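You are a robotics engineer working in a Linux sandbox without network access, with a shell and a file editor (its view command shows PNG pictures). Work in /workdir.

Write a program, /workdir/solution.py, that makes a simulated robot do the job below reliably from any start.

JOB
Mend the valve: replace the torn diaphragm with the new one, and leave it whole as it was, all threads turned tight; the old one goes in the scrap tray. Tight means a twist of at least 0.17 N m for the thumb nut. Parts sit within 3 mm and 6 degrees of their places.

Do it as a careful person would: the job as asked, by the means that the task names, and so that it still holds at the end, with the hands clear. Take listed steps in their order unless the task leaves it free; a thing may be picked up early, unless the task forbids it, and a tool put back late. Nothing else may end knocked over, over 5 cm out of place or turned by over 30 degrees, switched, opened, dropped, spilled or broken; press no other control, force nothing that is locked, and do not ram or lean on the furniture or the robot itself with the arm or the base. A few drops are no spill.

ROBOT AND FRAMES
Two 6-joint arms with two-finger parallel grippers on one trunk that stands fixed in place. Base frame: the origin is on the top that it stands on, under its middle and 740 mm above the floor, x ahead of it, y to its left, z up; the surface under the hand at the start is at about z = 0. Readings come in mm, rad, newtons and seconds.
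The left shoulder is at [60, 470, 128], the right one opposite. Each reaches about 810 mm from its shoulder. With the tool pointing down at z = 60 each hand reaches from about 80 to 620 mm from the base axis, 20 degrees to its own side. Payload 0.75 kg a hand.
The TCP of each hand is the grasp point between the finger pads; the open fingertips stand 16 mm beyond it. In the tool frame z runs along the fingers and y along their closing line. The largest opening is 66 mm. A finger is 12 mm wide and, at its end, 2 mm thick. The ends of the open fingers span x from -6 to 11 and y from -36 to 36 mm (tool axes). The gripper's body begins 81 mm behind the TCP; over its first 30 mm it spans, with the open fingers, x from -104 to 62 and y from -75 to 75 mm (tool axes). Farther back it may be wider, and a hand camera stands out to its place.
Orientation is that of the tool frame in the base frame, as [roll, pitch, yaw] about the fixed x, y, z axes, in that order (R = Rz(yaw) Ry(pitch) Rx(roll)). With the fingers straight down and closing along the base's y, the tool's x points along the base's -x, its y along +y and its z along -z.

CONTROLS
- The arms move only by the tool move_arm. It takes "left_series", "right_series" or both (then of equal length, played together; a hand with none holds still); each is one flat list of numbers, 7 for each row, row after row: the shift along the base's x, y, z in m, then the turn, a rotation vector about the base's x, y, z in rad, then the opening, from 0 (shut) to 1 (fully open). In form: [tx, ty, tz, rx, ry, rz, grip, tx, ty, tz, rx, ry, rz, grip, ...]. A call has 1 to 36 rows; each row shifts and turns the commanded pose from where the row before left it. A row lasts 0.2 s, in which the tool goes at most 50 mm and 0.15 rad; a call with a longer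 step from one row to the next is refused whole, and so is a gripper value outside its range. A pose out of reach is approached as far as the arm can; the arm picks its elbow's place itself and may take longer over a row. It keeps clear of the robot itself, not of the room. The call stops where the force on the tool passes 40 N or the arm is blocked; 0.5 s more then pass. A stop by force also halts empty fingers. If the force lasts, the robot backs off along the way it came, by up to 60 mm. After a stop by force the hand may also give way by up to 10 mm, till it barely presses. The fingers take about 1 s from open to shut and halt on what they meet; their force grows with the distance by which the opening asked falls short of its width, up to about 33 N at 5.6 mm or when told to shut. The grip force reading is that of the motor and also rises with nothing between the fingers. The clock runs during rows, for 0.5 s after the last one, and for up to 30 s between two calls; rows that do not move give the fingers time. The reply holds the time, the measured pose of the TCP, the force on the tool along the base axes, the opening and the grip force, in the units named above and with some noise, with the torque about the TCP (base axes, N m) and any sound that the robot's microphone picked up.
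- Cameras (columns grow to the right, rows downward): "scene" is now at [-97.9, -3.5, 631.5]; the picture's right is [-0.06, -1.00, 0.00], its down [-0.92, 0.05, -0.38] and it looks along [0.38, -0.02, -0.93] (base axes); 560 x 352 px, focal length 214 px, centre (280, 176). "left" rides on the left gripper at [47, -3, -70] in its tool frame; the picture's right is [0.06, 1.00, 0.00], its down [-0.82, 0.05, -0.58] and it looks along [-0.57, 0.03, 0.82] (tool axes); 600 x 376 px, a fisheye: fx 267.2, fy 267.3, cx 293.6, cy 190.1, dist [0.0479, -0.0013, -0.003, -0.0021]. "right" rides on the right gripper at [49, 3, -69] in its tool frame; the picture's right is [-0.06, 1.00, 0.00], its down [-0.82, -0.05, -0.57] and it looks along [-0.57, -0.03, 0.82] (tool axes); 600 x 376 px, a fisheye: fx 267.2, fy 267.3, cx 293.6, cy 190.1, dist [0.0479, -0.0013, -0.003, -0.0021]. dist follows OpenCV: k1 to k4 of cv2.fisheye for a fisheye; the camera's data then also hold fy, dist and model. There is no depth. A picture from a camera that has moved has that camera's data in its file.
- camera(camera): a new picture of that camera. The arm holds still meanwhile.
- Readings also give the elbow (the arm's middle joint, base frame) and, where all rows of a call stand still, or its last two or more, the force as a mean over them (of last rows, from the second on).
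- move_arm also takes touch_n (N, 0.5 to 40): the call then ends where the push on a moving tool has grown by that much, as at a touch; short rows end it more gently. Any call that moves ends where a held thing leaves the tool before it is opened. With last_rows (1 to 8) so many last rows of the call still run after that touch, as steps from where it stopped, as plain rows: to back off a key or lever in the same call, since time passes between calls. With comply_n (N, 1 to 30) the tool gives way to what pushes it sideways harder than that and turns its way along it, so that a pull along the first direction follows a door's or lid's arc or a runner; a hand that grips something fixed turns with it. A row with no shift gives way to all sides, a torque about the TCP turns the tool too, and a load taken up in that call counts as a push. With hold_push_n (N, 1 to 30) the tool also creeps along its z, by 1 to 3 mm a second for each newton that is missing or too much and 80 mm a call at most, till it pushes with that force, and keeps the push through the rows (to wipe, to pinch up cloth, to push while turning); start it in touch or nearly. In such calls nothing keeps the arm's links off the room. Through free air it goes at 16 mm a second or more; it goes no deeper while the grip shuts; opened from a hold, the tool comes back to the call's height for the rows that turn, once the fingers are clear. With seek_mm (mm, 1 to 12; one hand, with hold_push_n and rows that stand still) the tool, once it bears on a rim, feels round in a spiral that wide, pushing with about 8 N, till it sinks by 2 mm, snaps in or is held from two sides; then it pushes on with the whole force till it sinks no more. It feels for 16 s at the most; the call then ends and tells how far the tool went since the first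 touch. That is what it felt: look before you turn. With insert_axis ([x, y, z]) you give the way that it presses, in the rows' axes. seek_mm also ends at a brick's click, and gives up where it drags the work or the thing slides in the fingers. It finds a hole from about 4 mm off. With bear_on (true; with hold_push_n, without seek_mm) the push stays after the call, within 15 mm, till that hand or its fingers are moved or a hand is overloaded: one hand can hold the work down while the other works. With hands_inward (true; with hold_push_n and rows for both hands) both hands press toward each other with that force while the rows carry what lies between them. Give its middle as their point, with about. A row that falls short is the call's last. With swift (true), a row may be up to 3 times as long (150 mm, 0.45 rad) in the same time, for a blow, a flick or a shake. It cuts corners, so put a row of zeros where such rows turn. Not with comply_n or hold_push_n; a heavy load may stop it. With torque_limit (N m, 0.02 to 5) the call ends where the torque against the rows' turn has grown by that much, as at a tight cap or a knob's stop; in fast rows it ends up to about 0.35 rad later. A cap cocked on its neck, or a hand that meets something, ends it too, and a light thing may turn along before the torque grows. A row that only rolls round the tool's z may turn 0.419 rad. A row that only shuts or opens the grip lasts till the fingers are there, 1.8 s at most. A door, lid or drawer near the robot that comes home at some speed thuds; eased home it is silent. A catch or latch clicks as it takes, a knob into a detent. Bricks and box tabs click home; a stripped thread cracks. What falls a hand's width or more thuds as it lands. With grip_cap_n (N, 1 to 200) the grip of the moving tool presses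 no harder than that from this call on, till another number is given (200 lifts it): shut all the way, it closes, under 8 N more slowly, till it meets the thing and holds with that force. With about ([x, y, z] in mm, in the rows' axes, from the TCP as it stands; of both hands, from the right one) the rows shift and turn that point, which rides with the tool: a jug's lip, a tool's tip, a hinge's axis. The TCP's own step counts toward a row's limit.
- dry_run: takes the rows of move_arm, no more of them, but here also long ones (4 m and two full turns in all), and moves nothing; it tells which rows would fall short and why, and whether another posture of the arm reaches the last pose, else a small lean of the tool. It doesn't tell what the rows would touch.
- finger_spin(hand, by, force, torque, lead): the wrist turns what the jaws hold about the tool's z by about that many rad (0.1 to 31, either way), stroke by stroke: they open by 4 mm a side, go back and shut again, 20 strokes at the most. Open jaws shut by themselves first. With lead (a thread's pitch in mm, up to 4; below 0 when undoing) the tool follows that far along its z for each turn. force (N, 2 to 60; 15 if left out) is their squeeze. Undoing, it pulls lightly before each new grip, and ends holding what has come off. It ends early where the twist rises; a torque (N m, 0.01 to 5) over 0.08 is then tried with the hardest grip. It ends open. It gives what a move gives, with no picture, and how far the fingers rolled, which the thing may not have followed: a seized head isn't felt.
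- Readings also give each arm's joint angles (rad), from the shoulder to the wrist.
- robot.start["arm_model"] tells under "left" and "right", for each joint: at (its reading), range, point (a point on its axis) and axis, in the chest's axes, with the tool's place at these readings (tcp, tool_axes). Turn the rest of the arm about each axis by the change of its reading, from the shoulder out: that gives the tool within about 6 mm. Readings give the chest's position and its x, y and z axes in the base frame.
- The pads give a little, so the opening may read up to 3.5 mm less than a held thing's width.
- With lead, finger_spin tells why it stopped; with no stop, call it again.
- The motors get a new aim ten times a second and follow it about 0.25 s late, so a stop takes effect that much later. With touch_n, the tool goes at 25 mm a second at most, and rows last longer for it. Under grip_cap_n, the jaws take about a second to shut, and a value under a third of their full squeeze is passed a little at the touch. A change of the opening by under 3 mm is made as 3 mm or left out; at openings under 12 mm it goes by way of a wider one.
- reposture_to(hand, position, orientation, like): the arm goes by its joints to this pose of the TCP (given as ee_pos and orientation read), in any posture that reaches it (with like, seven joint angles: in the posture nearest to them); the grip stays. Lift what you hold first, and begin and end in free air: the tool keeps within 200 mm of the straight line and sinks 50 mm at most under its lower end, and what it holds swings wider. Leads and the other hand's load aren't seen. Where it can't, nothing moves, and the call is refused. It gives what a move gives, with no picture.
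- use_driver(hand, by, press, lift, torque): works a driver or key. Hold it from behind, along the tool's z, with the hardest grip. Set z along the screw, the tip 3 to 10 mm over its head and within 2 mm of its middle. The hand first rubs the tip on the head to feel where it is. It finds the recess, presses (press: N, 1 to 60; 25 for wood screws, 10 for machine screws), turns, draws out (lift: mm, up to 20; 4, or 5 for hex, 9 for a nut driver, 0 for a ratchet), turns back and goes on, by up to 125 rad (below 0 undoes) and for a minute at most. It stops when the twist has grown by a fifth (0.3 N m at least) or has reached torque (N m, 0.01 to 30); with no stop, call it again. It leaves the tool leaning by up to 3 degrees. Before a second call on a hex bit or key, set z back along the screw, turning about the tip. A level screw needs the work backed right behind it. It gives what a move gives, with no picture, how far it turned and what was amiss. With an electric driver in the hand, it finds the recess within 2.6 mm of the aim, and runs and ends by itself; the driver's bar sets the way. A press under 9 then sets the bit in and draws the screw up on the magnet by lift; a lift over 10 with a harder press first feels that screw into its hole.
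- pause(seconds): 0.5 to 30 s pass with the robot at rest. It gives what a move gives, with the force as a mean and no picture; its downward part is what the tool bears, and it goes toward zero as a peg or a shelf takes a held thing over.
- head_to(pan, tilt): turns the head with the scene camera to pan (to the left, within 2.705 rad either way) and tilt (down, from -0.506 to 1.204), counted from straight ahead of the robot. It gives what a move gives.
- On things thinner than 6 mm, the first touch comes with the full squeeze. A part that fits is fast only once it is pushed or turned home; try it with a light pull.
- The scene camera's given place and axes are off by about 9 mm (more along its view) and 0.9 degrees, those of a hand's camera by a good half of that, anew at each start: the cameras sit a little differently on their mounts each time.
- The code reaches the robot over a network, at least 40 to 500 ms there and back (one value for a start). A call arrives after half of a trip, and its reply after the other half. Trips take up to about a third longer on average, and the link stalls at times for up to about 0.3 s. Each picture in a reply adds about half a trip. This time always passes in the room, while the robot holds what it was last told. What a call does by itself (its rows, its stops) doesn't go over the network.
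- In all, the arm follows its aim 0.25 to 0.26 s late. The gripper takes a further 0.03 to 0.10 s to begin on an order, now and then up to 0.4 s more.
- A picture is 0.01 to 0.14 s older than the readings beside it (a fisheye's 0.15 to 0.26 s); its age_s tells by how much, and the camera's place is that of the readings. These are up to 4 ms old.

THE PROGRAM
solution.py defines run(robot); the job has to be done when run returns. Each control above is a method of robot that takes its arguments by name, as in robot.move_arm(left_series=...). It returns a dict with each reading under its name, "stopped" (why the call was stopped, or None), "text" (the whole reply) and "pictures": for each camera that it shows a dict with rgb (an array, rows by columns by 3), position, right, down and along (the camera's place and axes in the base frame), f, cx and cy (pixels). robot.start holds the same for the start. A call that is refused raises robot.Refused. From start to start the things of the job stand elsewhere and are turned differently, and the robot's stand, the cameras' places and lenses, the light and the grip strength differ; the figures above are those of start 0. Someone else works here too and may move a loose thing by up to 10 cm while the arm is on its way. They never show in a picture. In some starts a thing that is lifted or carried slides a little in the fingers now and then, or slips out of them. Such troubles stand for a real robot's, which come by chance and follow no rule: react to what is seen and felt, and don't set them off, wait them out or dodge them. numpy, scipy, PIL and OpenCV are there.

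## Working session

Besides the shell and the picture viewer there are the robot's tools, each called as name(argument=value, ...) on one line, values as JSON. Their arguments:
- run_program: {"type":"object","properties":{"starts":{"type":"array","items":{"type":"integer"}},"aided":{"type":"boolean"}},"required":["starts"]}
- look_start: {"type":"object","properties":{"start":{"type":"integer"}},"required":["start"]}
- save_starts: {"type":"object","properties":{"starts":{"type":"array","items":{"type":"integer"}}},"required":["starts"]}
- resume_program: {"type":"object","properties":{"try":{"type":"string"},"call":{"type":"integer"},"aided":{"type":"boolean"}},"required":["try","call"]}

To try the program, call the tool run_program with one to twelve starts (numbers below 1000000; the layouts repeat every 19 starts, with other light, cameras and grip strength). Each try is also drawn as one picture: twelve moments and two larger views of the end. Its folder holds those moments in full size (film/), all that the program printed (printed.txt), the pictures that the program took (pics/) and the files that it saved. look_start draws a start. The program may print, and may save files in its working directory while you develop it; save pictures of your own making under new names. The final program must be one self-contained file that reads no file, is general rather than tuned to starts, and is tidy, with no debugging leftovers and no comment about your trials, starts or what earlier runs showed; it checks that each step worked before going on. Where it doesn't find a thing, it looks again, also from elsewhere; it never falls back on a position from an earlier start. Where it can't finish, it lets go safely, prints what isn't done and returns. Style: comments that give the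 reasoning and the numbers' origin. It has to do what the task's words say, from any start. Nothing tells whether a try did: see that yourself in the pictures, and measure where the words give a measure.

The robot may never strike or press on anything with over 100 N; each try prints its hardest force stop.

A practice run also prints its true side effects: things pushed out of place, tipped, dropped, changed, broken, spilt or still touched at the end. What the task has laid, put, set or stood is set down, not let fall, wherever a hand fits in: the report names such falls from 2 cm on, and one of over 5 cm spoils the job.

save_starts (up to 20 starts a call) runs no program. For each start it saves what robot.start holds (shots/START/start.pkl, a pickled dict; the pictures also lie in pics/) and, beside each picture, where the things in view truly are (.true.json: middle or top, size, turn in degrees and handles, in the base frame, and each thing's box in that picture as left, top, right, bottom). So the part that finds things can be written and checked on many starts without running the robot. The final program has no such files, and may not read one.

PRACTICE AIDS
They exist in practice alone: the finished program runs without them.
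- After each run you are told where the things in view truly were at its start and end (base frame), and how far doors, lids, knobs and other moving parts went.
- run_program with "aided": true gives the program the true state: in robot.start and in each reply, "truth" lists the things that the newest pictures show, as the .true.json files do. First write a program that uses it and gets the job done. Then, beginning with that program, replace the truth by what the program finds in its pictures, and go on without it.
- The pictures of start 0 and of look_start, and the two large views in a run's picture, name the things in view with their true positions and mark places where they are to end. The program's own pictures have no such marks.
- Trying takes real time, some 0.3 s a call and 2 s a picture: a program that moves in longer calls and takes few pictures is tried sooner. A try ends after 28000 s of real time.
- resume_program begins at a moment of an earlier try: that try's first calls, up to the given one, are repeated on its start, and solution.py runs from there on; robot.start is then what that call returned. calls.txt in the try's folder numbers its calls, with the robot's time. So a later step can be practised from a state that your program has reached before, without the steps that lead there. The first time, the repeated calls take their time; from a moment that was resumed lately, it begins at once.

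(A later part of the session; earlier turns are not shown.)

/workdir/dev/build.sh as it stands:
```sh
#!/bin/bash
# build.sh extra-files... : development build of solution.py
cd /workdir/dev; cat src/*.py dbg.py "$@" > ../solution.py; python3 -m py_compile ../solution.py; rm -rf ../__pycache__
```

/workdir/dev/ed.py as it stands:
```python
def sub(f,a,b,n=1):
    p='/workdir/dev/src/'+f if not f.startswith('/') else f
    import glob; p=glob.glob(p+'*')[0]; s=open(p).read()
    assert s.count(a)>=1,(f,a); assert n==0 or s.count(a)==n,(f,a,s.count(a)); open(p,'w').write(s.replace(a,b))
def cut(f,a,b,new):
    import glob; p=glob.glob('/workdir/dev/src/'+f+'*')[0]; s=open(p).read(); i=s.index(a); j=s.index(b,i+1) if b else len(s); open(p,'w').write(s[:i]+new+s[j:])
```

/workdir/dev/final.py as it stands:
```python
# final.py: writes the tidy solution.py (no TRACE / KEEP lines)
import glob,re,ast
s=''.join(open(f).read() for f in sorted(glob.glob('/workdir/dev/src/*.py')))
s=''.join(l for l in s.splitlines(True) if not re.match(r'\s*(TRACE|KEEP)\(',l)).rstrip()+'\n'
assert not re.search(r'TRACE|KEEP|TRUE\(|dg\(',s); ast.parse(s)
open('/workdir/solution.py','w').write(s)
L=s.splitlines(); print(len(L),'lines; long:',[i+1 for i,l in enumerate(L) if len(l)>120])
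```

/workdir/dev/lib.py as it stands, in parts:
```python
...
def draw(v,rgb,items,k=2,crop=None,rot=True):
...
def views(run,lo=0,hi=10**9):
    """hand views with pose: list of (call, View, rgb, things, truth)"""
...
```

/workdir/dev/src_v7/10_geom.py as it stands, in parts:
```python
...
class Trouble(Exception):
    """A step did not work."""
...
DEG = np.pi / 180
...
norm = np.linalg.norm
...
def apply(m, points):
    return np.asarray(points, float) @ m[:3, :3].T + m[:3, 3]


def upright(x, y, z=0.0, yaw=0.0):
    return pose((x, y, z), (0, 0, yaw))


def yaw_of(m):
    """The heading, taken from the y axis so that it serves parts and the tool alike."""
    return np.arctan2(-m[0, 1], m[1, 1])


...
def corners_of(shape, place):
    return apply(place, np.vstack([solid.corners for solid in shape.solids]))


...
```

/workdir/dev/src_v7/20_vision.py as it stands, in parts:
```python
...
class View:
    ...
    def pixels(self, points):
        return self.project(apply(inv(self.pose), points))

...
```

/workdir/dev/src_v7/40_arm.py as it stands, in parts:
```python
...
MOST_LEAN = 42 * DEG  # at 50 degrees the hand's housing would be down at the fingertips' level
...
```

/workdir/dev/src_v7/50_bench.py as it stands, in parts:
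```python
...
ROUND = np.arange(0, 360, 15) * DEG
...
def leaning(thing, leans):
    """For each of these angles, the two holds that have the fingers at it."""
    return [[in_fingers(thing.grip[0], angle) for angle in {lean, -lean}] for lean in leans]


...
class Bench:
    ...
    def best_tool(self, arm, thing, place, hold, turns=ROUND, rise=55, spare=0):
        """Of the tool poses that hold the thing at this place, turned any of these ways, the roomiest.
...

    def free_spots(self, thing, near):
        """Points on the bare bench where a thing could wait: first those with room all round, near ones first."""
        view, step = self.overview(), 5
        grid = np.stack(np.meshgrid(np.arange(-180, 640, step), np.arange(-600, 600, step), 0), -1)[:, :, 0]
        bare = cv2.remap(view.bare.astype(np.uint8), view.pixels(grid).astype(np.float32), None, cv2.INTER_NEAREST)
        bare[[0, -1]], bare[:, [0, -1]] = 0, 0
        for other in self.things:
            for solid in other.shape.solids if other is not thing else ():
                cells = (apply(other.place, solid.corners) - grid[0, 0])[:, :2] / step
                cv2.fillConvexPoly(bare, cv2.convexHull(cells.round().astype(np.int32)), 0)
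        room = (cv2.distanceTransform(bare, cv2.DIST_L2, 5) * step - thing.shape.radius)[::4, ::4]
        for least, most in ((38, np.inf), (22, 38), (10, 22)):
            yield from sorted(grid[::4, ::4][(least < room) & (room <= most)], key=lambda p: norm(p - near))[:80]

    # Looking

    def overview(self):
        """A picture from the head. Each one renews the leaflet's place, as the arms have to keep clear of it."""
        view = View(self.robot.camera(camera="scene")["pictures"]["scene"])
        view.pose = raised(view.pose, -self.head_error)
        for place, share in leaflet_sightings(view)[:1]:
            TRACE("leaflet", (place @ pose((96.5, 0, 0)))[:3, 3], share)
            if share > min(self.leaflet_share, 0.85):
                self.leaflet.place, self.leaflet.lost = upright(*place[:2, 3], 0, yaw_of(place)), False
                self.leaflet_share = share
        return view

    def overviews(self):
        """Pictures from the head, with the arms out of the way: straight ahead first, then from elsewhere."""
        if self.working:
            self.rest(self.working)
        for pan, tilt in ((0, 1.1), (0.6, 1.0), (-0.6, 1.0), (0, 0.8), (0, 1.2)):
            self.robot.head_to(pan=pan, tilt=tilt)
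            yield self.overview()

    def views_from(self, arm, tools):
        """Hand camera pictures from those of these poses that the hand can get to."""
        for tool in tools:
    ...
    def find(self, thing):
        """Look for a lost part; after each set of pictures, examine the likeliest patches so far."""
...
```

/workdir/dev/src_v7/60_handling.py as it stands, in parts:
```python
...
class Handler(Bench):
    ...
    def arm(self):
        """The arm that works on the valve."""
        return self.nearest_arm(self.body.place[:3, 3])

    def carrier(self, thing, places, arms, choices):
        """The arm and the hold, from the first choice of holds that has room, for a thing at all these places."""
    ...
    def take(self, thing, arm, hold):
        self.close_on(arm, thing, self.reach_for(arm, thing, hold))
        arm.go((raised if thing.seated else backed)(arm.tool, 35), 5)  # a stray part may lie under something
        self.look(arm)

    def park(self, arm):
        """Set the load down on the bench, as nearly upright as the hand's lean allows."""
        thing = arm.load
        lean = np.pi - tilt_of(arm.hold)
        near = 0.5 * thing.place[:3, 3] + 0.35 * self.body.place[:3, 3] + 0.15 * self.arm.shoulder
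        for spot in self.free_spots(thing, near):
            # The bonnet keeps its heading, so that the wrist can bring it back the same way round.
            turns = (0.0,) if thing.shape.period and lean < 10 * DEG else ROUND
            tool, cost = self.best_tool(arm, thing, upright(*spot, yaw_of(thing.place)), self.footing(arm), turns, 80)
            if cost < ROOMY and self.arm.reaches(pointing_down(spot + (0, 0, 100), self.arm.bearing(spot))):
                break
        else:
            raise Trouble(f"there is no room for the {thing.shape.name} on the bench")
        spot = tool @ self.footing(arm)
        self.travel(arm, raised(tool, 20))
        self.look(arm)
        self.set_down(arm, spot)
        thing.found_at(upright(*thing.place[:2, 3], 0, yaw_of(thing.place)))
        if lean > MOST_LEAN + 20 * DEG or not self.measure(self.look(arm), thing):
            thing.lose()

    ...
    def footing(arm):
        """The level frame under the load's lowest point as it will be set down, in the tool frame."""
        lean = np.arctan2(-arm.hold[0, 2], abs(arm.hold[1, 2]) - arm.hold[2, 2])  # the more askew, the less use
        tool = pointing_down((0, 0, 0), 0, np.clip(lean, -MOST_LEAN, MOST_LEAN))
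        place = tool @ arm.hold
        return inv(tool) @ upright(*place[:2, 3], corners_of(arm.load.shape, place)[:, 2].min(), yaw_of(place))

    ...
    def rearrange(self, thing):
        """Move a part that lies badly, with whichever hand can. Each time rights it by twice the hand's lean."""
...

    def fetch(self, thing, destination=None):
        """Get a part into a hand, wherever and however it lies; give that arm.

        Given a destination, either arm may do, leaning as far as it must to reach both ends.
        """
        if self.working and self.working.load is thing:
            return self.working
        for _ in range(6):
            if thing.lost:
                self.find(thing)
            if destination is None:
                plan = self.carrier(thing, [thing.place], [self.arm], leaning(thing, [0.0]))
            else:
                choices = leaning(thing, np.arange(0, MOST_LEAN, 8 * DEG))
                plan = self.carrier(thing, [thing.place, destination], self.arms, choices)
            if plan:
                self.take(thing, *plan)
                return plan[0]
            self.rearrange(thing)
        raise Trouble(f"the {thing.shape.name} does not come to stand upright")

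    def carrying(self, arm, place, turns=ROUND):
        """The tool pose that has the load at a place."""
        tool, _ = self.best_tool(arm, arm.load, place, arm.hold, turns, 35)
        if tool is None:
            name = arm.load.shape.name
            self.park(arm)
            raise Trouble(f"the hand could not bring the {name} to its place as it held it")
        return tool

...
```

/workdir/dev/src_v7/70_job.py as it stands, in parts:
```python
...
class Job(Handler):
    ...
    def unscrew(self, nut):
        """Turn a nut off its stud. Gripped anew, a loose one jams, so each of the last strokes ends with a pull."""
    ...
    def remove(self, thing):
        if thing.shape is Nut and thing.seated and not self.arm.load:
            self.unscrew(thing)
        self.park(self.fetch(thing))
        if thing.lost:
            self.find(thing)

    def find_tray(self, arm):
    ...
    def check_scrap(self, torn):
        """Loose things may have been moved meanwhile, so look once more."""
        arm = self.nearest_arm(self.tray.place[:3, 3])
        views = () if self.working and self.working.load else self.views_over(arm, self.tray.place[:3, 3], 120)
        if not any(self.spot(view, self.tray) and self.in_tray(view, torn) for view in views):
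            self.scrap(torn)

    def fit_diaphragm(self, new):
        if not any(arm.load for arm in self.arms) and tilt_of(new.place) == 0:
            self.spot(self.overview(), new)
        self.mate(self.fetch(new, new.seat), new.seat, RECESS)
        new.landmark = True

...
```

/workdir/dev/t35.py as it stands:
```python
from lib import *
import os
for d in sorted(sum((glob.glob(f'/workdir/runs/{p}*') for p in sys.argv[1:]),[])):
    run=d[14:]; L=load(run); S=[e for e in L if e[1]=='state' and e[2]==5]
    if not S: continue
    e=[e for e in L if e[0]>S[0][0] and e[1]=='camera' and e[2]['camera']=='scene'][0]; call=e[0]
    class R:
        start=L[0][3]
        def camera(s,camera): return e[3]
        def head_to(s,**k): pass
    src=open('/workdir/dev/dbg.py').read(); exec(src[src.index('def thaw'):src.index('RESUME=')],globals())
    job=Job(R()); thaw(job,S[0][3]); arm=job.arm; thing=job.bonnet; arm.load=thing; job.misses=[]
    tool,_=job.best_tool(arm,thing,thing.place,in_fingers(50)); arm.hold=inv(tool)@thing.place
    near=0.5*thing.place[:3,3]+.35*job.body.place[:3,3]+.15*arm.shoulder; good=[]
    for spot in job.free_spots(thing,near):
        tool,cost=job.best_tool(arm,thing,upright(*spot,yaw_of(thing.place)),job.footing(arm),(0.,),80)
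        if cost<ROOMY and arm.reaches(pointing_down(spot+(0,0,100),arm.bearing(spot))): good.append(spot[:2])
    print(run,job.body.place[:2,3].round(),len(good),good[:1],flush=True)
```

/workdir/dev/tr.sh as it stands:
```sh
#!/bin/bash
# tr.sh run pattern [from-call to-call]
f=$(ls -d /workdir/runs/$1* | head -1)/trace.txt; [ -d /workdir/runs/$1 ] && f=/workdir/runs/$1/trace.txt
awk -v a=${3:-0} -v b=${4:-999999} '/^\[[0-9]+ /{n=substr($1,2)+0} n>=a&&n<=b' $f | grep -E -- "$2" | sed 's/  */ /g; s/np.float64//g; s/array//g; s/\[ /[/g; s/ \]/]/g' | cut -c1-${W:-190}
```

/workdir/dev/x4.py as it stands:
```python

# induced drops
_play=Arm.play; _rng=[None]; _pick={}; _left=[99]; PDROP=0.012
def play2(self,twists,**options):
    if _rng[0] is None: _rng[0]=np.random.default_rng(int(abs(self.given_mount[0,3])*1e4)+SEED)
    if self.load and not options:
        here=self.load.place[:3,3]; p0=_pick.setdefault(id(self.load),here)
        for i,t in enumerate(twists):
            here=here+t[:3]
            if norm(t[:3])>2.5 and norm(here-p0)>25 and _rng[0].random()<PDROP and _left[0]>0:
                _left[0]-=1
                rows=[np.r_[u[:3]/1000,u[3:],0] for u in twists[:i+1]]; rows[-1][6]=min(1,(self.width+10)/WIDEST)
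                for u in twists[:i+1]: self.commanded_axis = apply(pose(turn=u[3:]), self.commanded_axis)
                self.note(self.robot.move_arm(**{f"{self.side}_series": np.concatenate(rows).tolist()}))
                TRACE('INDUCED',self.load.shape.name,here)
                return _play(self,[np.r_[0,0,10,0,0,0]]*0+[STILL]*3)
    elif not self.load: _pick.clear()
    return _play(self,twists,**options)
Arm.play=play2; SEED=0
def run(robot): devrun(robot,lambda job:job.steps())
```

View /workdir/m.png

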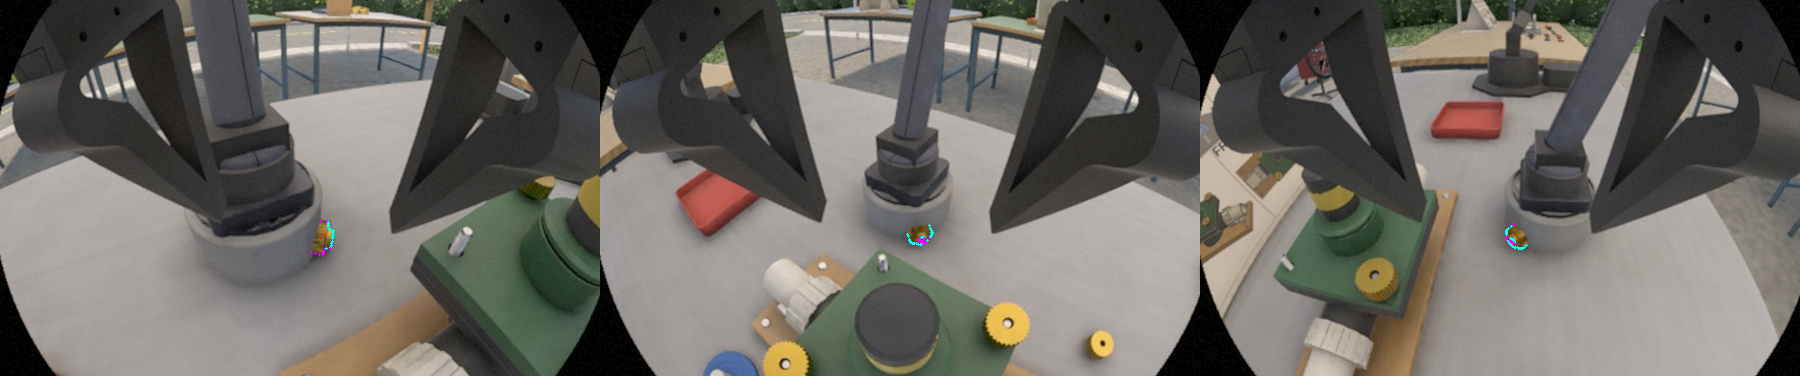

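```bash
cd /workdir/dev && cat > e4.py <<'E'
from ed import *
sub('50','''    def overview(self):
        """A picture from the head. Each one renews the leaflet's place, as the arms have to keep clear of it."""
''','''    def overview(self, pan=0.0, tilt=1.1):
        """A picture from the head. Each one renews the leaflet's place, as the arms have to keep clear of it."""
        self.robot.head_to(pan=pan, tilt=tilt)
''')
sub('50','''        for pan, tilt in ((0, 1.1), (0.6, 1.0), (-0.6, 1.0), (0, 0.8), (0, 1.2)):
            self.robot.head_to(pan=pan, tilt=tilt)
            yield self.overview()
''','''        yield self.overview()
        for pan, tilt in ((0.6, 1.0), (-0.6, 1.0), (0, 0.8), (0, 1.2)):
            yield self.overview(pan, tilt)
''')
cut('50','    def free_spots(','    # Looking','''    def free_spots(self, thing, footprint, near):
        """Points on the bare bench where a thing could wait: first those with room all round, near ones first."""
        def cells(points):
            return cv2.convexHull((points[:, :2] / step).round().astype(np.int32))

        view, step, half = self.overview(), 5, 16
        grid = np.stack(np.meshgrid(np.arange(-180, 640, step), np.arange(-600, 600, step), 0), -1)[:, :, 0]
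        bare = cv2.remap(view.bare.astype(np.uint8), view.pixels(grid).astype(np.float32), None, cv2.INTER_NEAREST)
        bare[[0, -1]], bare[:, [0, -1]] = 0, 0
        for other in self.things:
            for solid in other.shape.solids if other is not thing else ():
                cv2.fillConvexPoly(bare, cells(apply(other.place, solid.corners) - grid[0, 0]), 0)
        stamp = cv2.fillConvexPoly(np.zeros((2 * half + 1, 2 * half + 1), np.uint8), cells(footprint) + half, 1)
        room = step * cv2.distanceTransform(cv2.erode(bare, stamp), cv2.DIST_L2, 5)[::4, ::4]
        for least, most in ((38, np.inf), (22, 38), (10, 22)):
            yield from sorted(grid[::4, ::4][(least < room) & (room <= most)], key=lambda p: norm(p - near))[:80]

''')
sub('60','''        for spot in self.free_spots(thing, near):
            # The bonnet keeps its heading, so that the wrist can bring it back the same way round.
            turns = (0.0,) if thing.shape.period and lean < 10 * DEG else ROUND
            tool, cost = self.best_tool(arm, thing, upright(*spot, yaw_of(thing.place)), self.footing(arm), turns, 80)
''','''        # The bonnet keeps its heading, so that the wrist can bring it back the same way round.
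        yaw, turns = yaw_of(thing.place), (0.0,) if thing.shape.period and lean < 10 * DEG else ROUND
        footprint = np.vstack([corners_of(thing.shape, upright(0, 0, 0, yaw + turn)) for turn in turns])
        for spot in self.free_spots(thing, footprint, near):
            tool, cost = self.best_tool(arm, thing, upright(*spot, yaw), self.footing(arm), turns, 80)
''')
cut('60','    def fetch(','    def carrying(','''    def holds(self, thing):
        return self.working is not None and self.working.load is thing

    def make_ready(self, thing, destination=None):
        """Get a part to stand where it can be taken, wherever and however it lies; give the arm and the hold.

        Given a destination, either arm may do, leaning as far as it must to reach both ends.
        """
        for _ in range(6):
            if thing.lost:
                self.find(thing)
            if destination is None:
                plan = self.carrier(thing, [thing.place], [self.arm], leaning(thing, [0.0]))
            else:
                choices = leaning(thing, np.arange(0, MOST_LEAN, 8 * DEG))
                plan = self.carrier(thing, [thing.place, destination], self.arms, choices)
            if plan:
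                return plan
            self.rearrange(thing)
        raise Trouble(f"the {thing.shape.name} does not come to stand upright")

    def fetch(self, thing, destination=None):
        """Get a part into a hand; give that arm."""
        if not self.holds(thing):
            self.take(thing, *self.make_ready(thing, destination))
        return self.working

''')
sub('70','''        if thing.shape is Nut and thing.seated and not self.arm.load:
            self.unscrew(thing)
        self.park(self.fetch(thing))
        if thing.lost:
            self.find(thing)
''','''        if thing.shape is Nut and thing.seated and not self.holds(thing):
            self.unscrew(thing)
        if thing.seated or self.holds(thing):
            self.park(self.fetch(thing))
        else:
            self.rearrange(thing)
        self.make_ready(thing)
''')
sub('70','() if self.working and self.working.load else','() if self.holds(torn) else')
sub('70','if not any(arm.load for arm in self.arms) and','if not self.holds(new) and')
E
python3 e4.py && python3 final.py && ./build.sh x4.py && sed -i 's/job.free_spots(thing,near)/job.free_spots(thing,corners_of(Bonnet,upright(0,0,0,yaw_of(thing.place))),near)/' t35.py && python3 t35.py 040_start50[1378] 041_start5{15,20,22} 043
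```

```text
1948 lines; long: []
040_start501 [140.  93.] 35 [array([-80, 140])]
040_start503 [156.  83.] 23 [array([-80, 260])]
040_start507 [163.  89.] 26 [array([-40, 200])]
040_start508 [151. 139.] 17 [array([-80, 140])]
041_start515 [209. 156.] 50 [array([-80, 260])]
041_start520 [168. 116.] 37 [array([-60, 220])]
041_start522 [154. 108.] 13 [array([-80, 160])]
043_start503 [156.  83.] 24 [array([-80, 280])]
043_start511 [220. 140.] 87 [array([-20, 180])]
043_start518 [167.  87.] 80 [array([-60, 200])]
043_start522 [154. 108.] 37 [array([-80, 160])]
```

run_program(starts=[603,617,604,605,606,607])

```text
start 603: the program ran to its end; ended at 1126 s after 834 calls; force stops 0; side effects: none; picture: runs/045_start603/film.png
truly, at the start (base frame, mm): new diaphragm middle [243.0, -24.0, 12.0], turned -25.0 degrees; valve bonnet middle [160.0, 150.0, 106.0], turned -90.0 degrees; thumb nut middle [118.0, 192.0, 85.0], turned -90.0 degrees; thumb nut middle [202.0, 192.0, 85.0], turned -90.0 degrees; thumb nut middle [118.0, 108.0, 85.0], turned -90.0 degrees; thumb nut middle [202.0, 108.0, 85.0], turned -90.0 degrees; scrap tray top [130.0, -180.0, 4.0], turned -90.0 degrees; leaflet middle [363.0, 319.0, 133.0], turned -100.0 degrees
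truly, at the end (base frame, mm): new diaphragm middle [243.0, -24.0, 12.0], turned -25.0 degrees; valve spring middle [160.0, 150.0, 83.0], turned -90.0 degrees; valve bonnet middle [-90.0, 176.0, 36.0], turned -92.0 degrees; thumb nut middle [-32.0, 289.0, 8.0], turned -116.0 degrees; thumb nut middle [43.0, 227.0, 8.0], turned 81.0 degrees; thumb nut middle [44.0, 165.0, 8.0], turned -84.0 degrees; thumb nut middle [179.0, 344.0, 8.0], turned 22.0 degrees; torn diaphragm middle [160.0, 150.0, 76.0], turned -90.0 degrees; scrap tray top [130.0, -180.0, 4.0], turned -90.0 degrees; leaflet middle [363.0, 319.0, 133.0], turned -100.0 degrees
Trying again: the bonnet slipped out of the fingers.
Trying again: there is no room for the bonnet on the bench.
Trying again: there is no room for the bonnet on the bench.
Trying again: there is no room for the bonnet on the bench.
Trying again: there is no room for the bonnet on the bench.
Trying again: there is no room for the bonnet on the bench.
Trying again: there is no room for the bonnet on the bench.
Trying again: there is no room for the bonnet on the bench.
Trying again: there is no room for the bonnet on the bench.
FAILED in step 5 NoWay('there is no clear way for the hand')

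start 617: the program ran to its end; ended at 1203 s after 823 calls; force stops 3, the hardest at 61 N; side effects: none; picture: runs/045_start617/film.png
truly, at the start (base frame, mm): new diaphragm middle [107.0, -112.0, 12.0], turned -28.0 degrees; valve bonnet middle [160.0, 100.0, 106.0], turned -90.0 degrees; thumb nut middle [118.0, 142.0, 85.0], turned -90.0 degrees; thumb nut middle [202.0, 142.0, 85.0], turned -90.0 degrees; thumb nut middle [118.0, 58.0, 85.0], turned -90.0 degrees; thumb nut middle [202.0, 58.0, 85.0], turned -90.0 degrees; scrap tray top [130.0, -230.0, 4.0], turned -90.0 degrees; leaflet middle [384.0, 229.0, 133.0], turned -81.0 degrees; scrap tray middle [130.0, -230.0, 11.0], turned -90.0 degrees
truly, at the end (base frame, mm): new diaphragm middle [107.0, -112.0, 12.0], turned -28.0 degrees; valve spring middle [160.0, 100.0, 83.0], turned -90.0 degrees; valve bonnet middle [47.0, 320.0, 31.0], turned 152.0 degrees; thumb nut middle [7.0, 283.0, 8.0], turned -144.0 degrees; thumb nut middle [160.0, 301.0, 8.0], turned -8.0 degrees; thumb nut middle [46.0, 140.0, 8.0], turned -83.0 degrees; thumb nut middle [40.0, 227.0, 8.0], turned 50.0 degrees; torn diaphragm middle [160.0, 100.0, 76.0], turned -90.0 degrees; scrap tray top [130.0, -230.0, 4.0], turned -90.0 degrees; leaflet middle [384.0, 229.0, 133.0], turned -81.0 degrees; scrap tray middle [130.0, -230.0, 11.0], turned -90.0 degrees
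Trying again: the bonnet slipped out of the fingers.
Trying again: the fingers did not get hold of the bonnet.
Trying again: the fingers did not get hold of the bonnet.
Trying again: the bonnet is not where it was.
Trying again: the fingers did not get hold of the bonnet.
Trying again: the bonnet is not where it was.
Trying again: the left arm was stopped: stopped in row 12 (left hand): the force on the tool passed its limit at 54 N (the readings are from after the stop); the commanded pose is now the measured one.
Trying again: the left arm was stopped: stopped in row 9 (left hand): the force on the tool passed its limit at 61 N (the readings are from after the stop); the commanded pose is now the measured one.
Trying again: the left arm was stopped: stopped in row 17 (left hand): the force on the tool passed its limit at 46 N (the readings are from after the stop); the commanded pose is now the measured one.
FAILED in step 5 Trouble('the bonnet is not where it was')

start 604: the program ran to its end; ended at 2220 s after 1627 calls; force stops 0; side effects: none; picture: runs/045_start604/film.png
truly, at the start (base frame, mm): new diaphragm middle [366.0, 129.0, 12.0], turned 38.0 degrees; valve bonnet middle [260.0, 100.0, 106.0], turned -90.0 degrees; thumb nut middle [218.0, 142.0, 85.0], turned -90.0 degrees; thumb nut middle [302.0, 142.0, 85.0], turned -90.0 degrees; thumb nut middle [218.0, 58.0, 85.0], turned -90.0 degrees; thumb nut middle [302.0, 58.0, 85.0], turned -90.0 degrees; scrap tray top [220.0, -136.0, 4.0], turned 79.0 degrees; scrap tray middle [220.0, -136.0, 11.0], turned 79.0 degrees; leaflet middle [540.0, 164.0, 133.0], turned -86.0 degrees
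truly, at the end (base frame, mm): valve bonnet middle [261.0, 99.0, 106.0], turned -90.0 degrees; thumb nut middle [218.0, 142.0, 86.0], turned -95.0 degrees; thumb nut middle [302.0, 142.0, 86.0], turned -125.0 degrees; thumb nut middle [218.0, 58.0, 86.0], turned -78.0 degrees; thumb nut middle [302.0, 58.0, 86.0], turned -104.0 degrees; torn diaphragm middle [220.0, -136.0, 16.0], turned 48.0 degrees; scrap tray top [221.0, -138.0, 4.0], turned 79.0 degrees
Trying again: the new diaphragm slipped out of the fingers.
Trying again: the new diaphragm slipped out of the fingers.
ALL DONE

start 605: the program ran to its end; ended at 2411 s after 1722 calls; force stops 0; side effects: none; picture: runs/045_start605/film.png
truly, at the start (base frame, mm): new diaphragm middle [325.0, 127.0, 12.0], turned 158.0 degrees; valve bonnet middle [210.0, 150.0, 106.0], turned -90.0 degrees; thumb nut middle [168.0, 192.0, 85.0], turned -90.0 degrees; thumb nut middle [252.0, 192.0, 85.0], turned -90.0 degrees; thumb nut middle [168.0, 108.0, 85.0], turned -90.0 degrees; thumb nut middle [252.0, 108.0, 85.0], turned -90.0 degrees; scrap tray top [180.0, -180.0, 4.0], turned -90.0 degrees; leaflet middle [490.0, 182.0, 133.0], turned -89.0 degrees; scrap tray middle [180.0, -180.0, 11.0], turned -90.0 degrees
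truly, at the end (base frame, mm): valve bonnet middle [209.0, 150.0, 106.0], turned -90.0 degrees; thumb nut middle [168.0, 192.0, 86.0], turned -113.0 degrees; thumb nut middle [252.0, 192.0, 86.0], turned -77.0 degrees; thumb nut middle [168.0, 108.0, 86.0], turned -126.0 degrees; thumb nut middle [252.0, 108.0, 86.0], turned -103.0 degrees; torn diaphragm middle [180.0, -186.0, 16.0], turned 7.0 degrees; scrap tray top [180.0, -181.0, 4.0], turned -90.0 degrees; leaflet middle [490.0, 182.0, 133.0], turned -89.0 degrees
Trying again: the torn diaphragm slipped out of the fingers.
Trying again: the thumb nut slipped out of the fingers.
Trying again: the thumb nut slipped out of the fingers.
ALL DONE

start 606: the program ran to its end; ended at 2340 s after 1536 calls; force stops 1, the hardest at 41 N; side effects: none; picture: runs/045_start606/film.png
truly, at the start (base frame, mm): new diaphragm middle [266.0, -46.0, 12.0], turned -142.0 degrees; valve bonnet middle [210.0, 150.0, 106.0], turned -90.0 degrees; thumb nut middle [168.0, 192.0, 85.0], turned -90.0 degrees; thumb nut middle [252.0, 192.0, 85.0], turned -90.0 degrees; thumb nut middle [168.0, 108.0, 85.0], turned -90.0 degrees; thumb nut middle [252.0, 108.0, 85.0], turned -90.0 degrees; scrap tray top [180.0, -180.0, 4.0], turned -90.0 degrees; leaflet middle [474.0, 274.0, 133.0], turned -93.0 degrees; scrap tray middle [180.0, -180.0, 11.0], turned -90.0 degrees
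truly, at the end (base frame, mm): valve bonnet middle [209.0, 150.0, 106.0], turned -90.0 degrees; thumb nut middle [168.0, 192.0, 86.0], turned -83.0 degrees; thumb nut middle [252.0, 192.0, 86.0], turned -34.0 degrees; thumb nut middle [168.0, 108.0, 86.0], turned -81.0 degrees; thumb nut middle [252.0, 108.0, 86.0], turned -106.0 degrees; torn diaphragm middle [179.0, -180.0, 16.0], turned -135.0 degrees; scrap tray top [180.0, -179.0, 4.0], turned -90.0 degrees; leaflet middle [474.0, 274.0, 133.0], turned -93.0 degrees
Trying again: the new diaphragm is beside its place.
Trying again: the thumb nut slipped out of the fingers.
Trying again: the thumb nut slipped out of the fingers.
ALL DONE

start 607: the program ran to its end; ended at 2153 s after 1247 calls; force stops 0; side effects: valve scrap was pushed out of place; picture: runs/045_start607/film.png
truly, at the start (base frame, mm): new diaphragm middle [154.0, -58.0, 12.0], turned -20.0 degrees; valve bonnet middle [210.0, 150.0, 106.0], turned -90.0 degrees; thumb nut middle [168.0, 192.0, 85.0], turned -90.0 degrees; thumb nut middle [252.0, 192.0, 85.0], turned -90.0 degrees; thumb nut middle [168.0, 108.0, 85.0], turned -90.0 degrees; thumb nut middle [252.0, 108.0, 85.0], turned -90.0 degrees; scrap tray top [180.0, -180.0, 4.0], turned -90.0 degrees; leaflet middle [466.0, 85.0, 133.0], turned -82.0 degrees; scrap tray middle [180.0, -180.0, 11.0], turned -90.0 degrees
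truly, at the end (base frame, mm): new diaphragm middle [124.0, -46.0, 12.0], turned -22.0 degrees; valve bonnet middle [210.0, 150.0, 106.0], turned -89.0 degrees; thumb nut middle [168.0, 192.0, 85.0], turned -90.0 degrees; thumb nut middle [95.0, 238.0, 8.0], turned 80.0 degrees; thumb nut middle [95.0, 174.0, 8.0], turned -28.0 degrees; scrap tray top [118.0, 45.0, 19.0], turned -12.0 degrees
Trying again: the thumb nut slipped out of the fingers.
Trying again: the thumb nut slipped out of the fingers.
Trying again: the right arm was stopped: stopped in row 18 (right hand): the arm was blocked; the commanded pose is now the measured one.
Trying again: the thumb nut slipped out of the fingers.
Trying again: the thumb nut is nowhere to be seen.
Trying again: the thumb nut is nowhere to be seen.
Trying again: the thumb nut is nowhere to be seen.
Trying again: the thumb nut is nowhere to be seen.
Trying again: the thumb nut is nowhere to be seen.
Trying again: the thumb nut is nowhere to be seen.
FAILED in step 3 Trouble('the thumb nut is nowhere to be seen')
```

```bash
cd /workdir/dev && F='INDUCED|TROUBLE|hold|closed|carrier|examine|reply|travel|  is '; W=150 ./tr.sh 045_start603 '.' | awk '/STEP 5 /,/XXX/' | grep -E "$F" | head -24; echo; W=150 ./tr.sh 045_start607 '.' | awk '/STEP 3 /,/nowhere/' | grep -E "$F" | head -60
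```

```text
[638 904s] carrier left 180.0 19.536
[639 904s] travel left [177.72 148.54 173.5] -74.298 heights [174, 174, 174]
[646 915s] closed bonnet 29.0 [-0.4 -0.2 4.2] [0.59 -0.43 -0.46 0.35 0.05 0.27]
[648 917s] hold bonnet [0.46 0.28 -0.17 -0.24 -0.42 -0.4] 1.0 [3.39 0.31 64.08] 
[651 919s] travel left [-59.34 176.51 84.4] -74.227 heights [174, 174, 84]
[655 925s] INDUCED bonnet [-61.14 179.49 29.77]
[656 927s] TROUBLE the bonnet slipped out of the fingers
[659 930s] travel left [-5.5 191.56 200.] -167.45 heights [200, 200, 200]
[663 935s] travel left [-38.77 231.15 200.] -112.45 heights [204, 204, 200]
[666 938s] travel left [-90.29 226.59 200.] -57.45 heights [203, 203, 200]
[669 940s] travel left [-23.72 259.62 126.52] -112.788 heights [202, 202, 127]
[674 946s] travel left [-101.99 254.13 126.52] -52.788 heights [127, 127, 127]
[677 949s] travel left [-136.37 183.6 126.52] 7.212 heights [127, 127, 127]
[679 952s] examine bonnet [-58. 189. 0.] [(0, (0.92)), (121, (0.18))]
[679 952s] carrier left 180.0 1.354
[680 952s] travel left [-67.39 175.38 103.66] -117.247 heights [127, 127, 104]
[686 970s] closed bonnet 29.0 [-0.9 0.7 1.8] [-0.62 0.64 1.07 0.03 0.1 0.45]
[688 973s] hold bonnet [-0.73 0.2 -0.42 -0.12 -0.81 -0.3] 0.981 [2.31 0.06 62.01] 
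[690 974s] TROUBLE there is no room for the bonnet on the bench
[693 977s] TROUBLE there is no room for the bonnet on the bench
[696 980s] TROUBLE there is no room for the bonnet on the bench
[699 984s] TROUBLE there is no room for the bonnet on the bench
[702 987s] TROUBLE there is no room for the bonnet on the bench
[705 990s] TROUBLE there is no room for the bonnet on the bench

[343 603s] travel left [255.84 122.15 126.5] 152.733 heights [176, 176, 126]
[519 907s] hold thumb nut [-0.15 0.15 -0.12 -0.07 -0.4 0.] 1.0 [2.58 0.15 22.81] 
[524 910s] travel left [102.62 119.12 42.84] -15.583 heights [128, 128, 128, 128, 43]
[526 918s] INDUCED thumb nut [190.15 102.47 107.65]
[527 920s] TROUBLE the thumb nut slipped out of the fingers
[530 923s] travel left [222.18 149.05 200.] -125.511 heights [200, 200, 200]
[534 928s] travel left [170.97 156.26 200.] -70.511 heights [203, 203, 200]
[537 932s] travel left [135.69 118.44 200.] -15.511 heights [204, 204, 200]
[540 935s] travel left [279.9 470.1 330.] -0.0 heights [220, 330, 330]
[544 943s] travel right [188.51 -79.28 70.37] -80.67 heights [332, 220, 70]
[549 952s] travel right [203.07 -140.13 70.37] 99.33 heights [71, 71, 70]
[552 960s] travel right [226.21 -102.42 70.37] -170.67 heights [70, 70, 70]
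[554 965s] examine thumb nut [196. -110. 2.] [(47, (0.92)), (133, (0.56))]
[554 965s] carrier right 132.999 2017.088
[555 965s] travel right [196.14 -99.51 55.95] -0.0 heights [69, 69, 56]
[561 1000s] closed thumb nut 17.5 [1.5 -0.3 2.8] [0.51 0.44 0.02 -0.29 0.12 -0.11]
[563 1003s] hold thumb nut [0.24 0.76 -2.42 -0.18 0.1 0.16] 0.603 [7.35 -3.34 16.57] 
[566 1005s] travel right [96.84 78.83 42.18] 117.573 heights [62, 62, 42]
[568 1012s] reply move_arm {'stopped': 'stopped in row 18 (right hand): the arm was blocked; the commanded pose is now the measured one'}
[568 1012s] TROUBLE the right arm was stopped: stopped in row 18 (right hand): the arm was blocked; the commanded pose is now the measured one
[572 1016s] travel right [37.53 137.72 42.18] 140.01 heights [138, 138, 42]
[573 1020s] TROUBLE the thumb nut slipped out of the fingers
[576 1023s] travel right [279.9 -469.9 330.] -0.0 heights [220, 330, 330]
[579 1030s] travel left [148.02 89.5 200.] -138.708 heights [328, 220, 200]
[583 1037s] travel left [99.8 108.21 200.] -83.708 heights [200, 200, 200]
[586 1041s] travel left [56.83 79.45 210.] -28.708 heights [210, 210, 210]
[590 1046s] travel left [279.9 470.1 330.] -0.0 heights [220, 330, 330]
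[603 1064s] travel left [247.79 130.9 172.87] 147.468 heights [328, 220, 173]
[608 1076s] travel left [203.07 138.37 172.87] 27.468 heights [173, 173, 173]
[611 1084s] travel left [223.27 121.73 172.87] 87.468 heights [177, 177, 173]
[613 1088s] examine thumb nut [228. 148. 104.] [(111, (0.01)), (80, (0.0))]
[614 1088s] travel left [265.73 99.97 200.] -122.139 heights [200, 200, 200]
[618 1107s] travel left [214.19 104.15 200.] -67.139 heights [200, 200, 200]
[621 1110s] travel left [181.19 64.33 200.] -12.139 heights [204, 204, 200]
[625 1116s] travel left [146.16 221.52 200.] -135.903 heights [201, 201, 200]
[628 1121s] travel left [97.09 237.85 200.] -80.903 heights [204, 204, 200]
[631 1125s] travel left [55.57 207.01 200.] -25.903 heights [203, 203, 200]
[634 1128s] travel left [27.25 75. 350.] -156.369 heights [220, 350, 350]
[642 1136s] travel left [-13.02 107.45 320.] -101.369 heights [349, 320, 320, 320, 320]
[651 1148s] travel left [-45.29 146.87 400.] -46.369 heights [320, 320, 320, 400, 400]
[653 1155s] reply move_arm {'left hand out of reach, approached as far as the arm can': 'row 7 (row 7: joint 5 at its end (1 is at the shoulder); shor
[654 1156s] reply move_arm {'left hand out of reach, approached as far as the arm can': 'row 1 (row 1: joint 5 at its end (1 is at the shoulder); shor
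[656 1156s] travel left [279.9 470.1 330.] -0.0 heights [392, 330, 330]
[659 1163s] travel right [56.64 -104.01 200.] 28.309 heights [335, 220, 200]
[663 1169s] travel right [99.42 -133.07 200.] 83.309 heights [203, 203, 200]
[666 1172s] travel right [147.76 -114.7 200.] 138.309 heights [203, 203, 200]
[668 1176s] TROUBLE the thumb nut is nowhere to be seen
```

View /workdir/runs/045_start607/film.png

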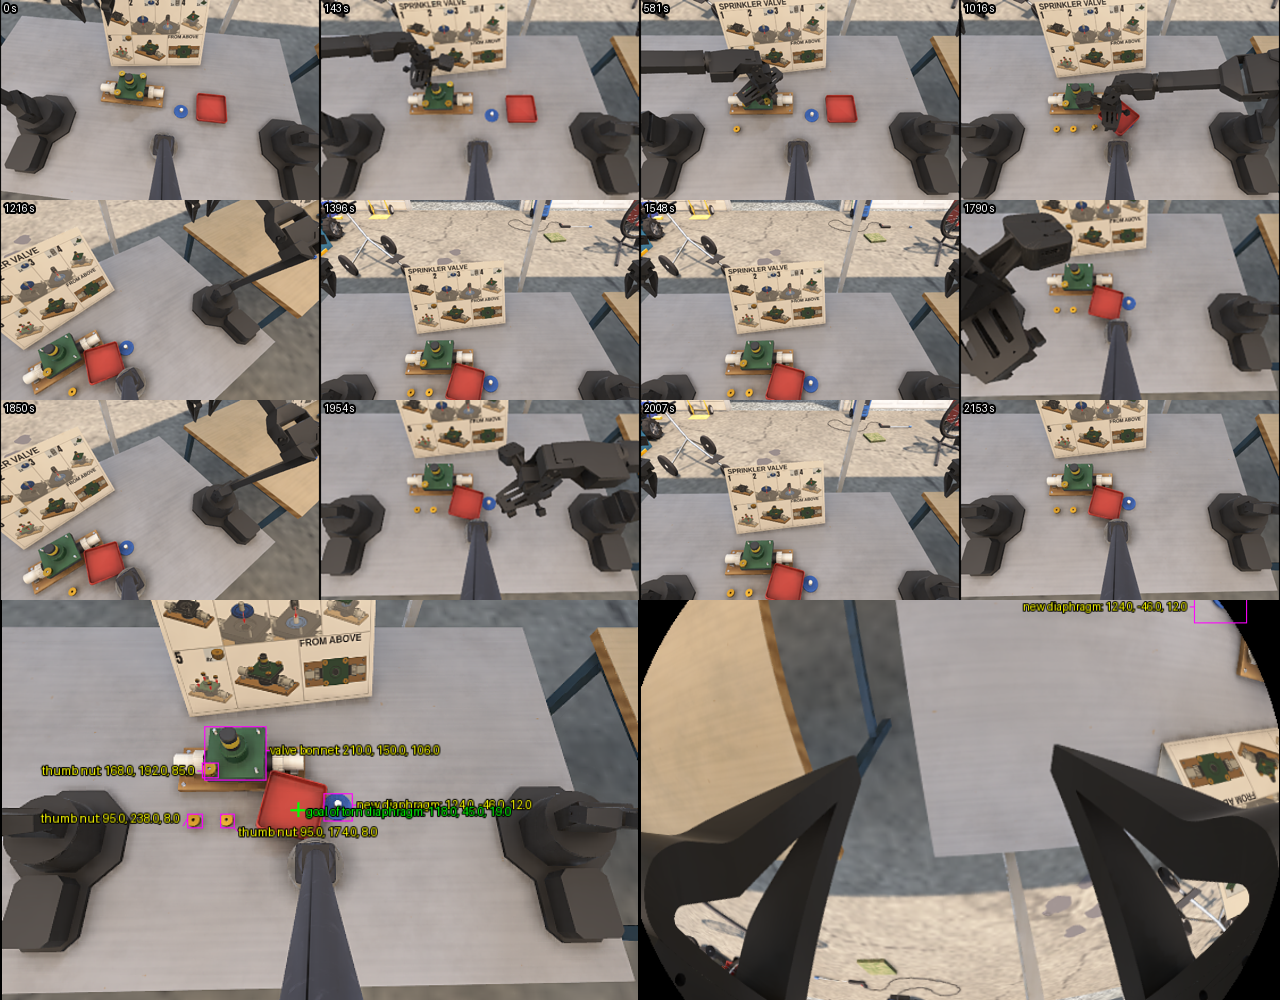

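```bash
cd /workdir/dev && F='INDUCED|TROUBLE|hold|closed|carrier|examine|reply|travel|measure'; W=150 ./tr.sh 045_start617 '.' | awk '/STEP 5 /,/XXX/' | grep -E "$F" | grep -v "200\]" | sed -n 5,44p; W=150 ./tr.sh 045_start607 'spot|valve \['
```

```text
[684 934s] travel left [-79.44 156.38 83.23] -75.288 heights [171, 171, 98, 98, 83]
[686 942s] INDUCED bonnet [76.48 180.4 106.79]
[687 944s] TROUBLE the bonnet slipped out of the fingers
[700 957s] travel left [124.25 271.62 124.91] 148.21 heights [199, 199, 125]
[705 966s] travel left [-27.27 321.88 124.91] -1.79 heights [125, 125, 125]
[708 973s] travel left [9.79 248.02 124.91] 58.21 heights [125, 125, 125]
[710 976s] examine bonnet [55. 317. 0.] [(121, (0.75)), (58, (0.57))]
[710 976s] carrier left 86.846 1889.056
[711 976s] travel left [-29. 318.65 126.18] -28.974 heights [126, 126, 126]
[713 990s] measure bonnet [-1.05 -3.16 -0.95 0.01 0. 1.38] 0.686 [80.99 295.17 49.02] 
[715 994s] reply move_arm {'left hand out of reach, approached as far as the arm can': "row 12 (row 12: the arm would meet the robot's body; short by 
[716 995s] reply move_arm {'left hand out of reach, approached as far as the arm can': "row 1 (row 1: the arm would meet the robot's body; short by 8.
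[717 997s] closed bonnet 0.0 [0. 0.3 0.8] [25.26 2.71 -31.25 0.19 -0.04 0.01]
[717 997s] TROUBLE the fingers did not get hold of the bonnet
[719 1000s] carrier left 86.853 2171.681
[720 1000s] travel left [-34.8 316.73 122.08] 152.398 heights [122, 122, 122]
[723 1007s] measure bonnet [-0.81 -2.82 0.05 -1.41 -0.61 -2.01] 0.694 [80.18 292.35 49.07] 
[724 1010s] reply move_arm {'left hand out of reach, approached as far as the arm can': "row 12 (row 12: the arm would meet the robot's body; short by
[725 1011s] reply move_arm {'left hand out of reach, approached as far as the arm can': "row 1 (row 1: the arm would meet the robot's body; short by 1
[726 1013s] closed bonnet 0.0 [-0.7 1. 1.2] [23.5 3.14 -29. -0.15 0.56 -0.09]
[726 1013s] TROUBLE the fingers did not get hold of the bonnet
[728 1016s] carrier left 57.422 2600.087
[729 1016s] travel left [38.57 304.04 126.38] -38.052 heights [136, 136, 126]
[733 1025s] measure bonnet [3.56 6.57 0.48 -0.01 0.13 -0.03] 0.468 [83.74 298.92 49.56] 
[733 1025s] TROUBLE the bonnet is not where it was
[743 1037s] travel left [129.19 253.33 124.91] 149.676 heights [200, 200, 125]
[748 1046s] travel left [-23.57 299.69 124.91] -0.324 heights [125, 125, 125]
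[751 1054s] travel left [15.37 226.81 124.91] 59.676 heights [125, 125, 125]
[753 1057s] examine bonnet [59. 297. 0.] [(121, (0.75)), (58, (0.53))]
[753 1057s] carrier left 58.849 2866.909
[754 1057s] travel left [33.86 313.87 127.44] 141.989 heights [137, 137, 127]
[758 1077s] measure bonnet [-0.69 -3.65 0.54 -1.02 -0.39 0.18] 0.75 [81.25 294.89 50.63] 
[760 1081s] reply move_arm {'left hand out of reach, approached as far as the arm can': "row 11 (row 11: the arm would meet the robot's body; short by
[761 1082s] reply move_arm {'left hand out of reach, approached as far as the arm can': "row 1 (row 1: the arm would meet the robot's body; short by 7
[762 1083s] closed bonnet 0.0 [0.3 0.3 1.3] [1.98 2.53 -17.7 -0.07 -0.05 -0.15]
[762 1083s] TROUBLE the fingers did not get hold of the bonnet
[764 1086s] carrier left 43.844 2888.173
[765 1086s] travel left [87.3 316.71 126.86] -53.862 heights [137, 137, 127]
[769 1095s] measure bonnet [-2.61 -20.52 -0.23 0.28 0.35 10.64] 0.265 [78.63 274.37 50.39] 
[769 1095s] TROUBLE the bonnet is not where it was
[8 9s] valve [216.13 161.98 0.] 0.891 0.457
[10 17s] spot new diaphragm [163.84 -47.08 -3.15]
[10 17s] spot scrap tray [193.74 -169.82 -8.14]
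```

```bash
cd /workdir/dev && F='INDUCED|TROUBLE|hold|closed|carrier|examine|travel|measure'; W=130 ./tr.sh 045_start617 "$F" 770 823 | grep -v "200\]"; grep -B12 -A6 "passed its limit" ../runs/045_start606/trace.txt | cut -c1-150; cat > t37.py <<'E'
from lib import *
run=sys.argv[1]; calls=list(map(int,sys.argv[3:]))
grid([draw(v,rgb,[(globals()[s],p) for s,p in th if s in sys.argv[2]],.8) for n,v,rgb,th,tr in views(run,min(calls),max(calls)) if n in calls or len(calls)==2],3)
E
python3 t37.py 045_start617 Bonnet 713 723 733 758 769
```

```text
[779 1108s] travel left [166.52 285.71 124.91] 160.725 heights [199, 199, 125]
[784 1116s] travel left [7.71 301.94 124.91] 10.725 heights [125, 125, 125]
[787 1123s] travel left [59.9 237.87 124.91] 70.725 heights [126, 126, 125]
[789 1126s] examine bonnet [89. 315. 0.] [(121, (0.72)), (58, (0.51))]
[789 1126s] carrier left 44.89 2839.639
[790 1126s] travel left [77.57 262.12 124.46] -7.659 heights [125, 125, 124]
[792 1139s] measure bonnet [0.68 -1.14 0.42 -0.68 -0.62 -0.19] 0.727 [110.15 314.18 50.1] 
[794 1143s] reply move_arm {'stopped': 'stopped in row 12 (left hand): the force on the tool passed its limit at 54 N (the reading
[794 1143s] TROUBLE the left arm was stopped: stopped in row 12 (left hand): the force on the tool passed its limit at 54 N (the r
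[796 1146s] carrier left 43.99 2907.993
[797 1146s] travel left [72.69 262.66 125.03] 172.682 heights [125, 125, 125]
[800 1153s] measure bonnet [-7.35 6.84 1.14 -0.31 -0.5 -7.82] 1.0 [102.8 321.02 51.23] 
[801 1153s] travel left [58.08 275.71 125.81] 165.269 heights [127, 127, 126]
[803 1155s] measure bonnet [-1.35 -0.77 -0.46 0.07 0.16 -0.32] 0.982 [101.45 320.25 50.78] 
[805 1159s] reply move_arm {'stopped': 'stopped in row 9 (left hand): the force on the tool passed its limit at 61 N (the readings
[805 1159s] TROUBLE the left arm was stopped: stopped in row 9 (left hand): the force on the tool passed its limit at 61 N (the re
[807 1162s] carrier left 22.581 3076.483
[808 1162s] travel left [144.22 316.61 126.5] 119.453 heights [132, 132, 126]
[811 1172s] measure bonnet [-1.61 4.39 -1.14 0.2 0.43 -0.14] 0.923 [99.84 324.64 49.63] 
[813 1178s] reply move_arm {'stopped': 'stopped in row 17 (left hand): the force on the tool passed its limit at 46 N (the reading
[813 1178s] TROUBLE the left arm was stopped: stopped in row 17 (left hand): the force on the tool passed its limit at 46 N (the r
[815 1181s] carrier left 23.032 4519.028
[816 1181s] travel left [111.01 295.98 126.43] 144.595 heights [126, 126, 126]
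[820 1193s] measure bonnet [-16.62 -14.81 -0. 0.22 -0.07 15.33] 0.28 [83.22 309.83 49.63] 
 self.close_on(arm, thing, self.reach_for(arm, thing, hold))
[821 1193s] travel left [279.99 469.79 330.] -0.0 heights [220, 330, 330]
[772 1099s] settle 3 [-0.65  0.78 -1.79  0.09  0.28 -0.05]
[772 1099s] settle 0 [-0.55  0.68 -1.82  0.36  0.39  0.04]
[772 1099s]   lower 0.0 0.0 [203.87 143.95]
[773 1100s]   lower 0.0 0.8 [203.87 143.95]
[774 1101s]   lower 0.0 3.2 [203.87 143.95]
[775 1102s]   lower 0.0 6.2 [203.87 143.95]
[776 1103s]   lower 0.021 7.3 [203.76 143.95]
[777 1104s]   lower 0.021 9.5 [203.76 143.95]
[778 1105s]   lower 0.039 12.5 [203.75 144.05]
[779 1106s]   lower 0.139 16.4 [203.75 144.05]
[780 1107s]   lower 0.068 19.1 [203.74 143.96]
[781 1108s]   lower 0.068 21.0 [203.74 143.96]
[782 1109s]    reply move_arm {'stopped': 'stopped in row 2 (left hand): the force on the tool passed its limit at 41 N (the readings are from after t
[782 1109s] MOUTH new diaphragm [ 0.36 -0.51 10.68  0.37 -0.04 -0.08] 
[783 1126s]    reply move_arm {'the left tool went since the first touch': [-9.0, 5.6, 0.2]}
[783 1126s] TROUBLE the new diaphragm is beside its place
[785 1128s] routes 1  0
[785 1128s] travel left [210.99 131.89 114.25] -59.131 heights [130, 130, 114]
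[789 1132s] hold new diaphragm [-12.94  -0.38   3.17  -1.03 -10.24  -0.23] 0.707 [-11.97  -0.26  29.74] 
```

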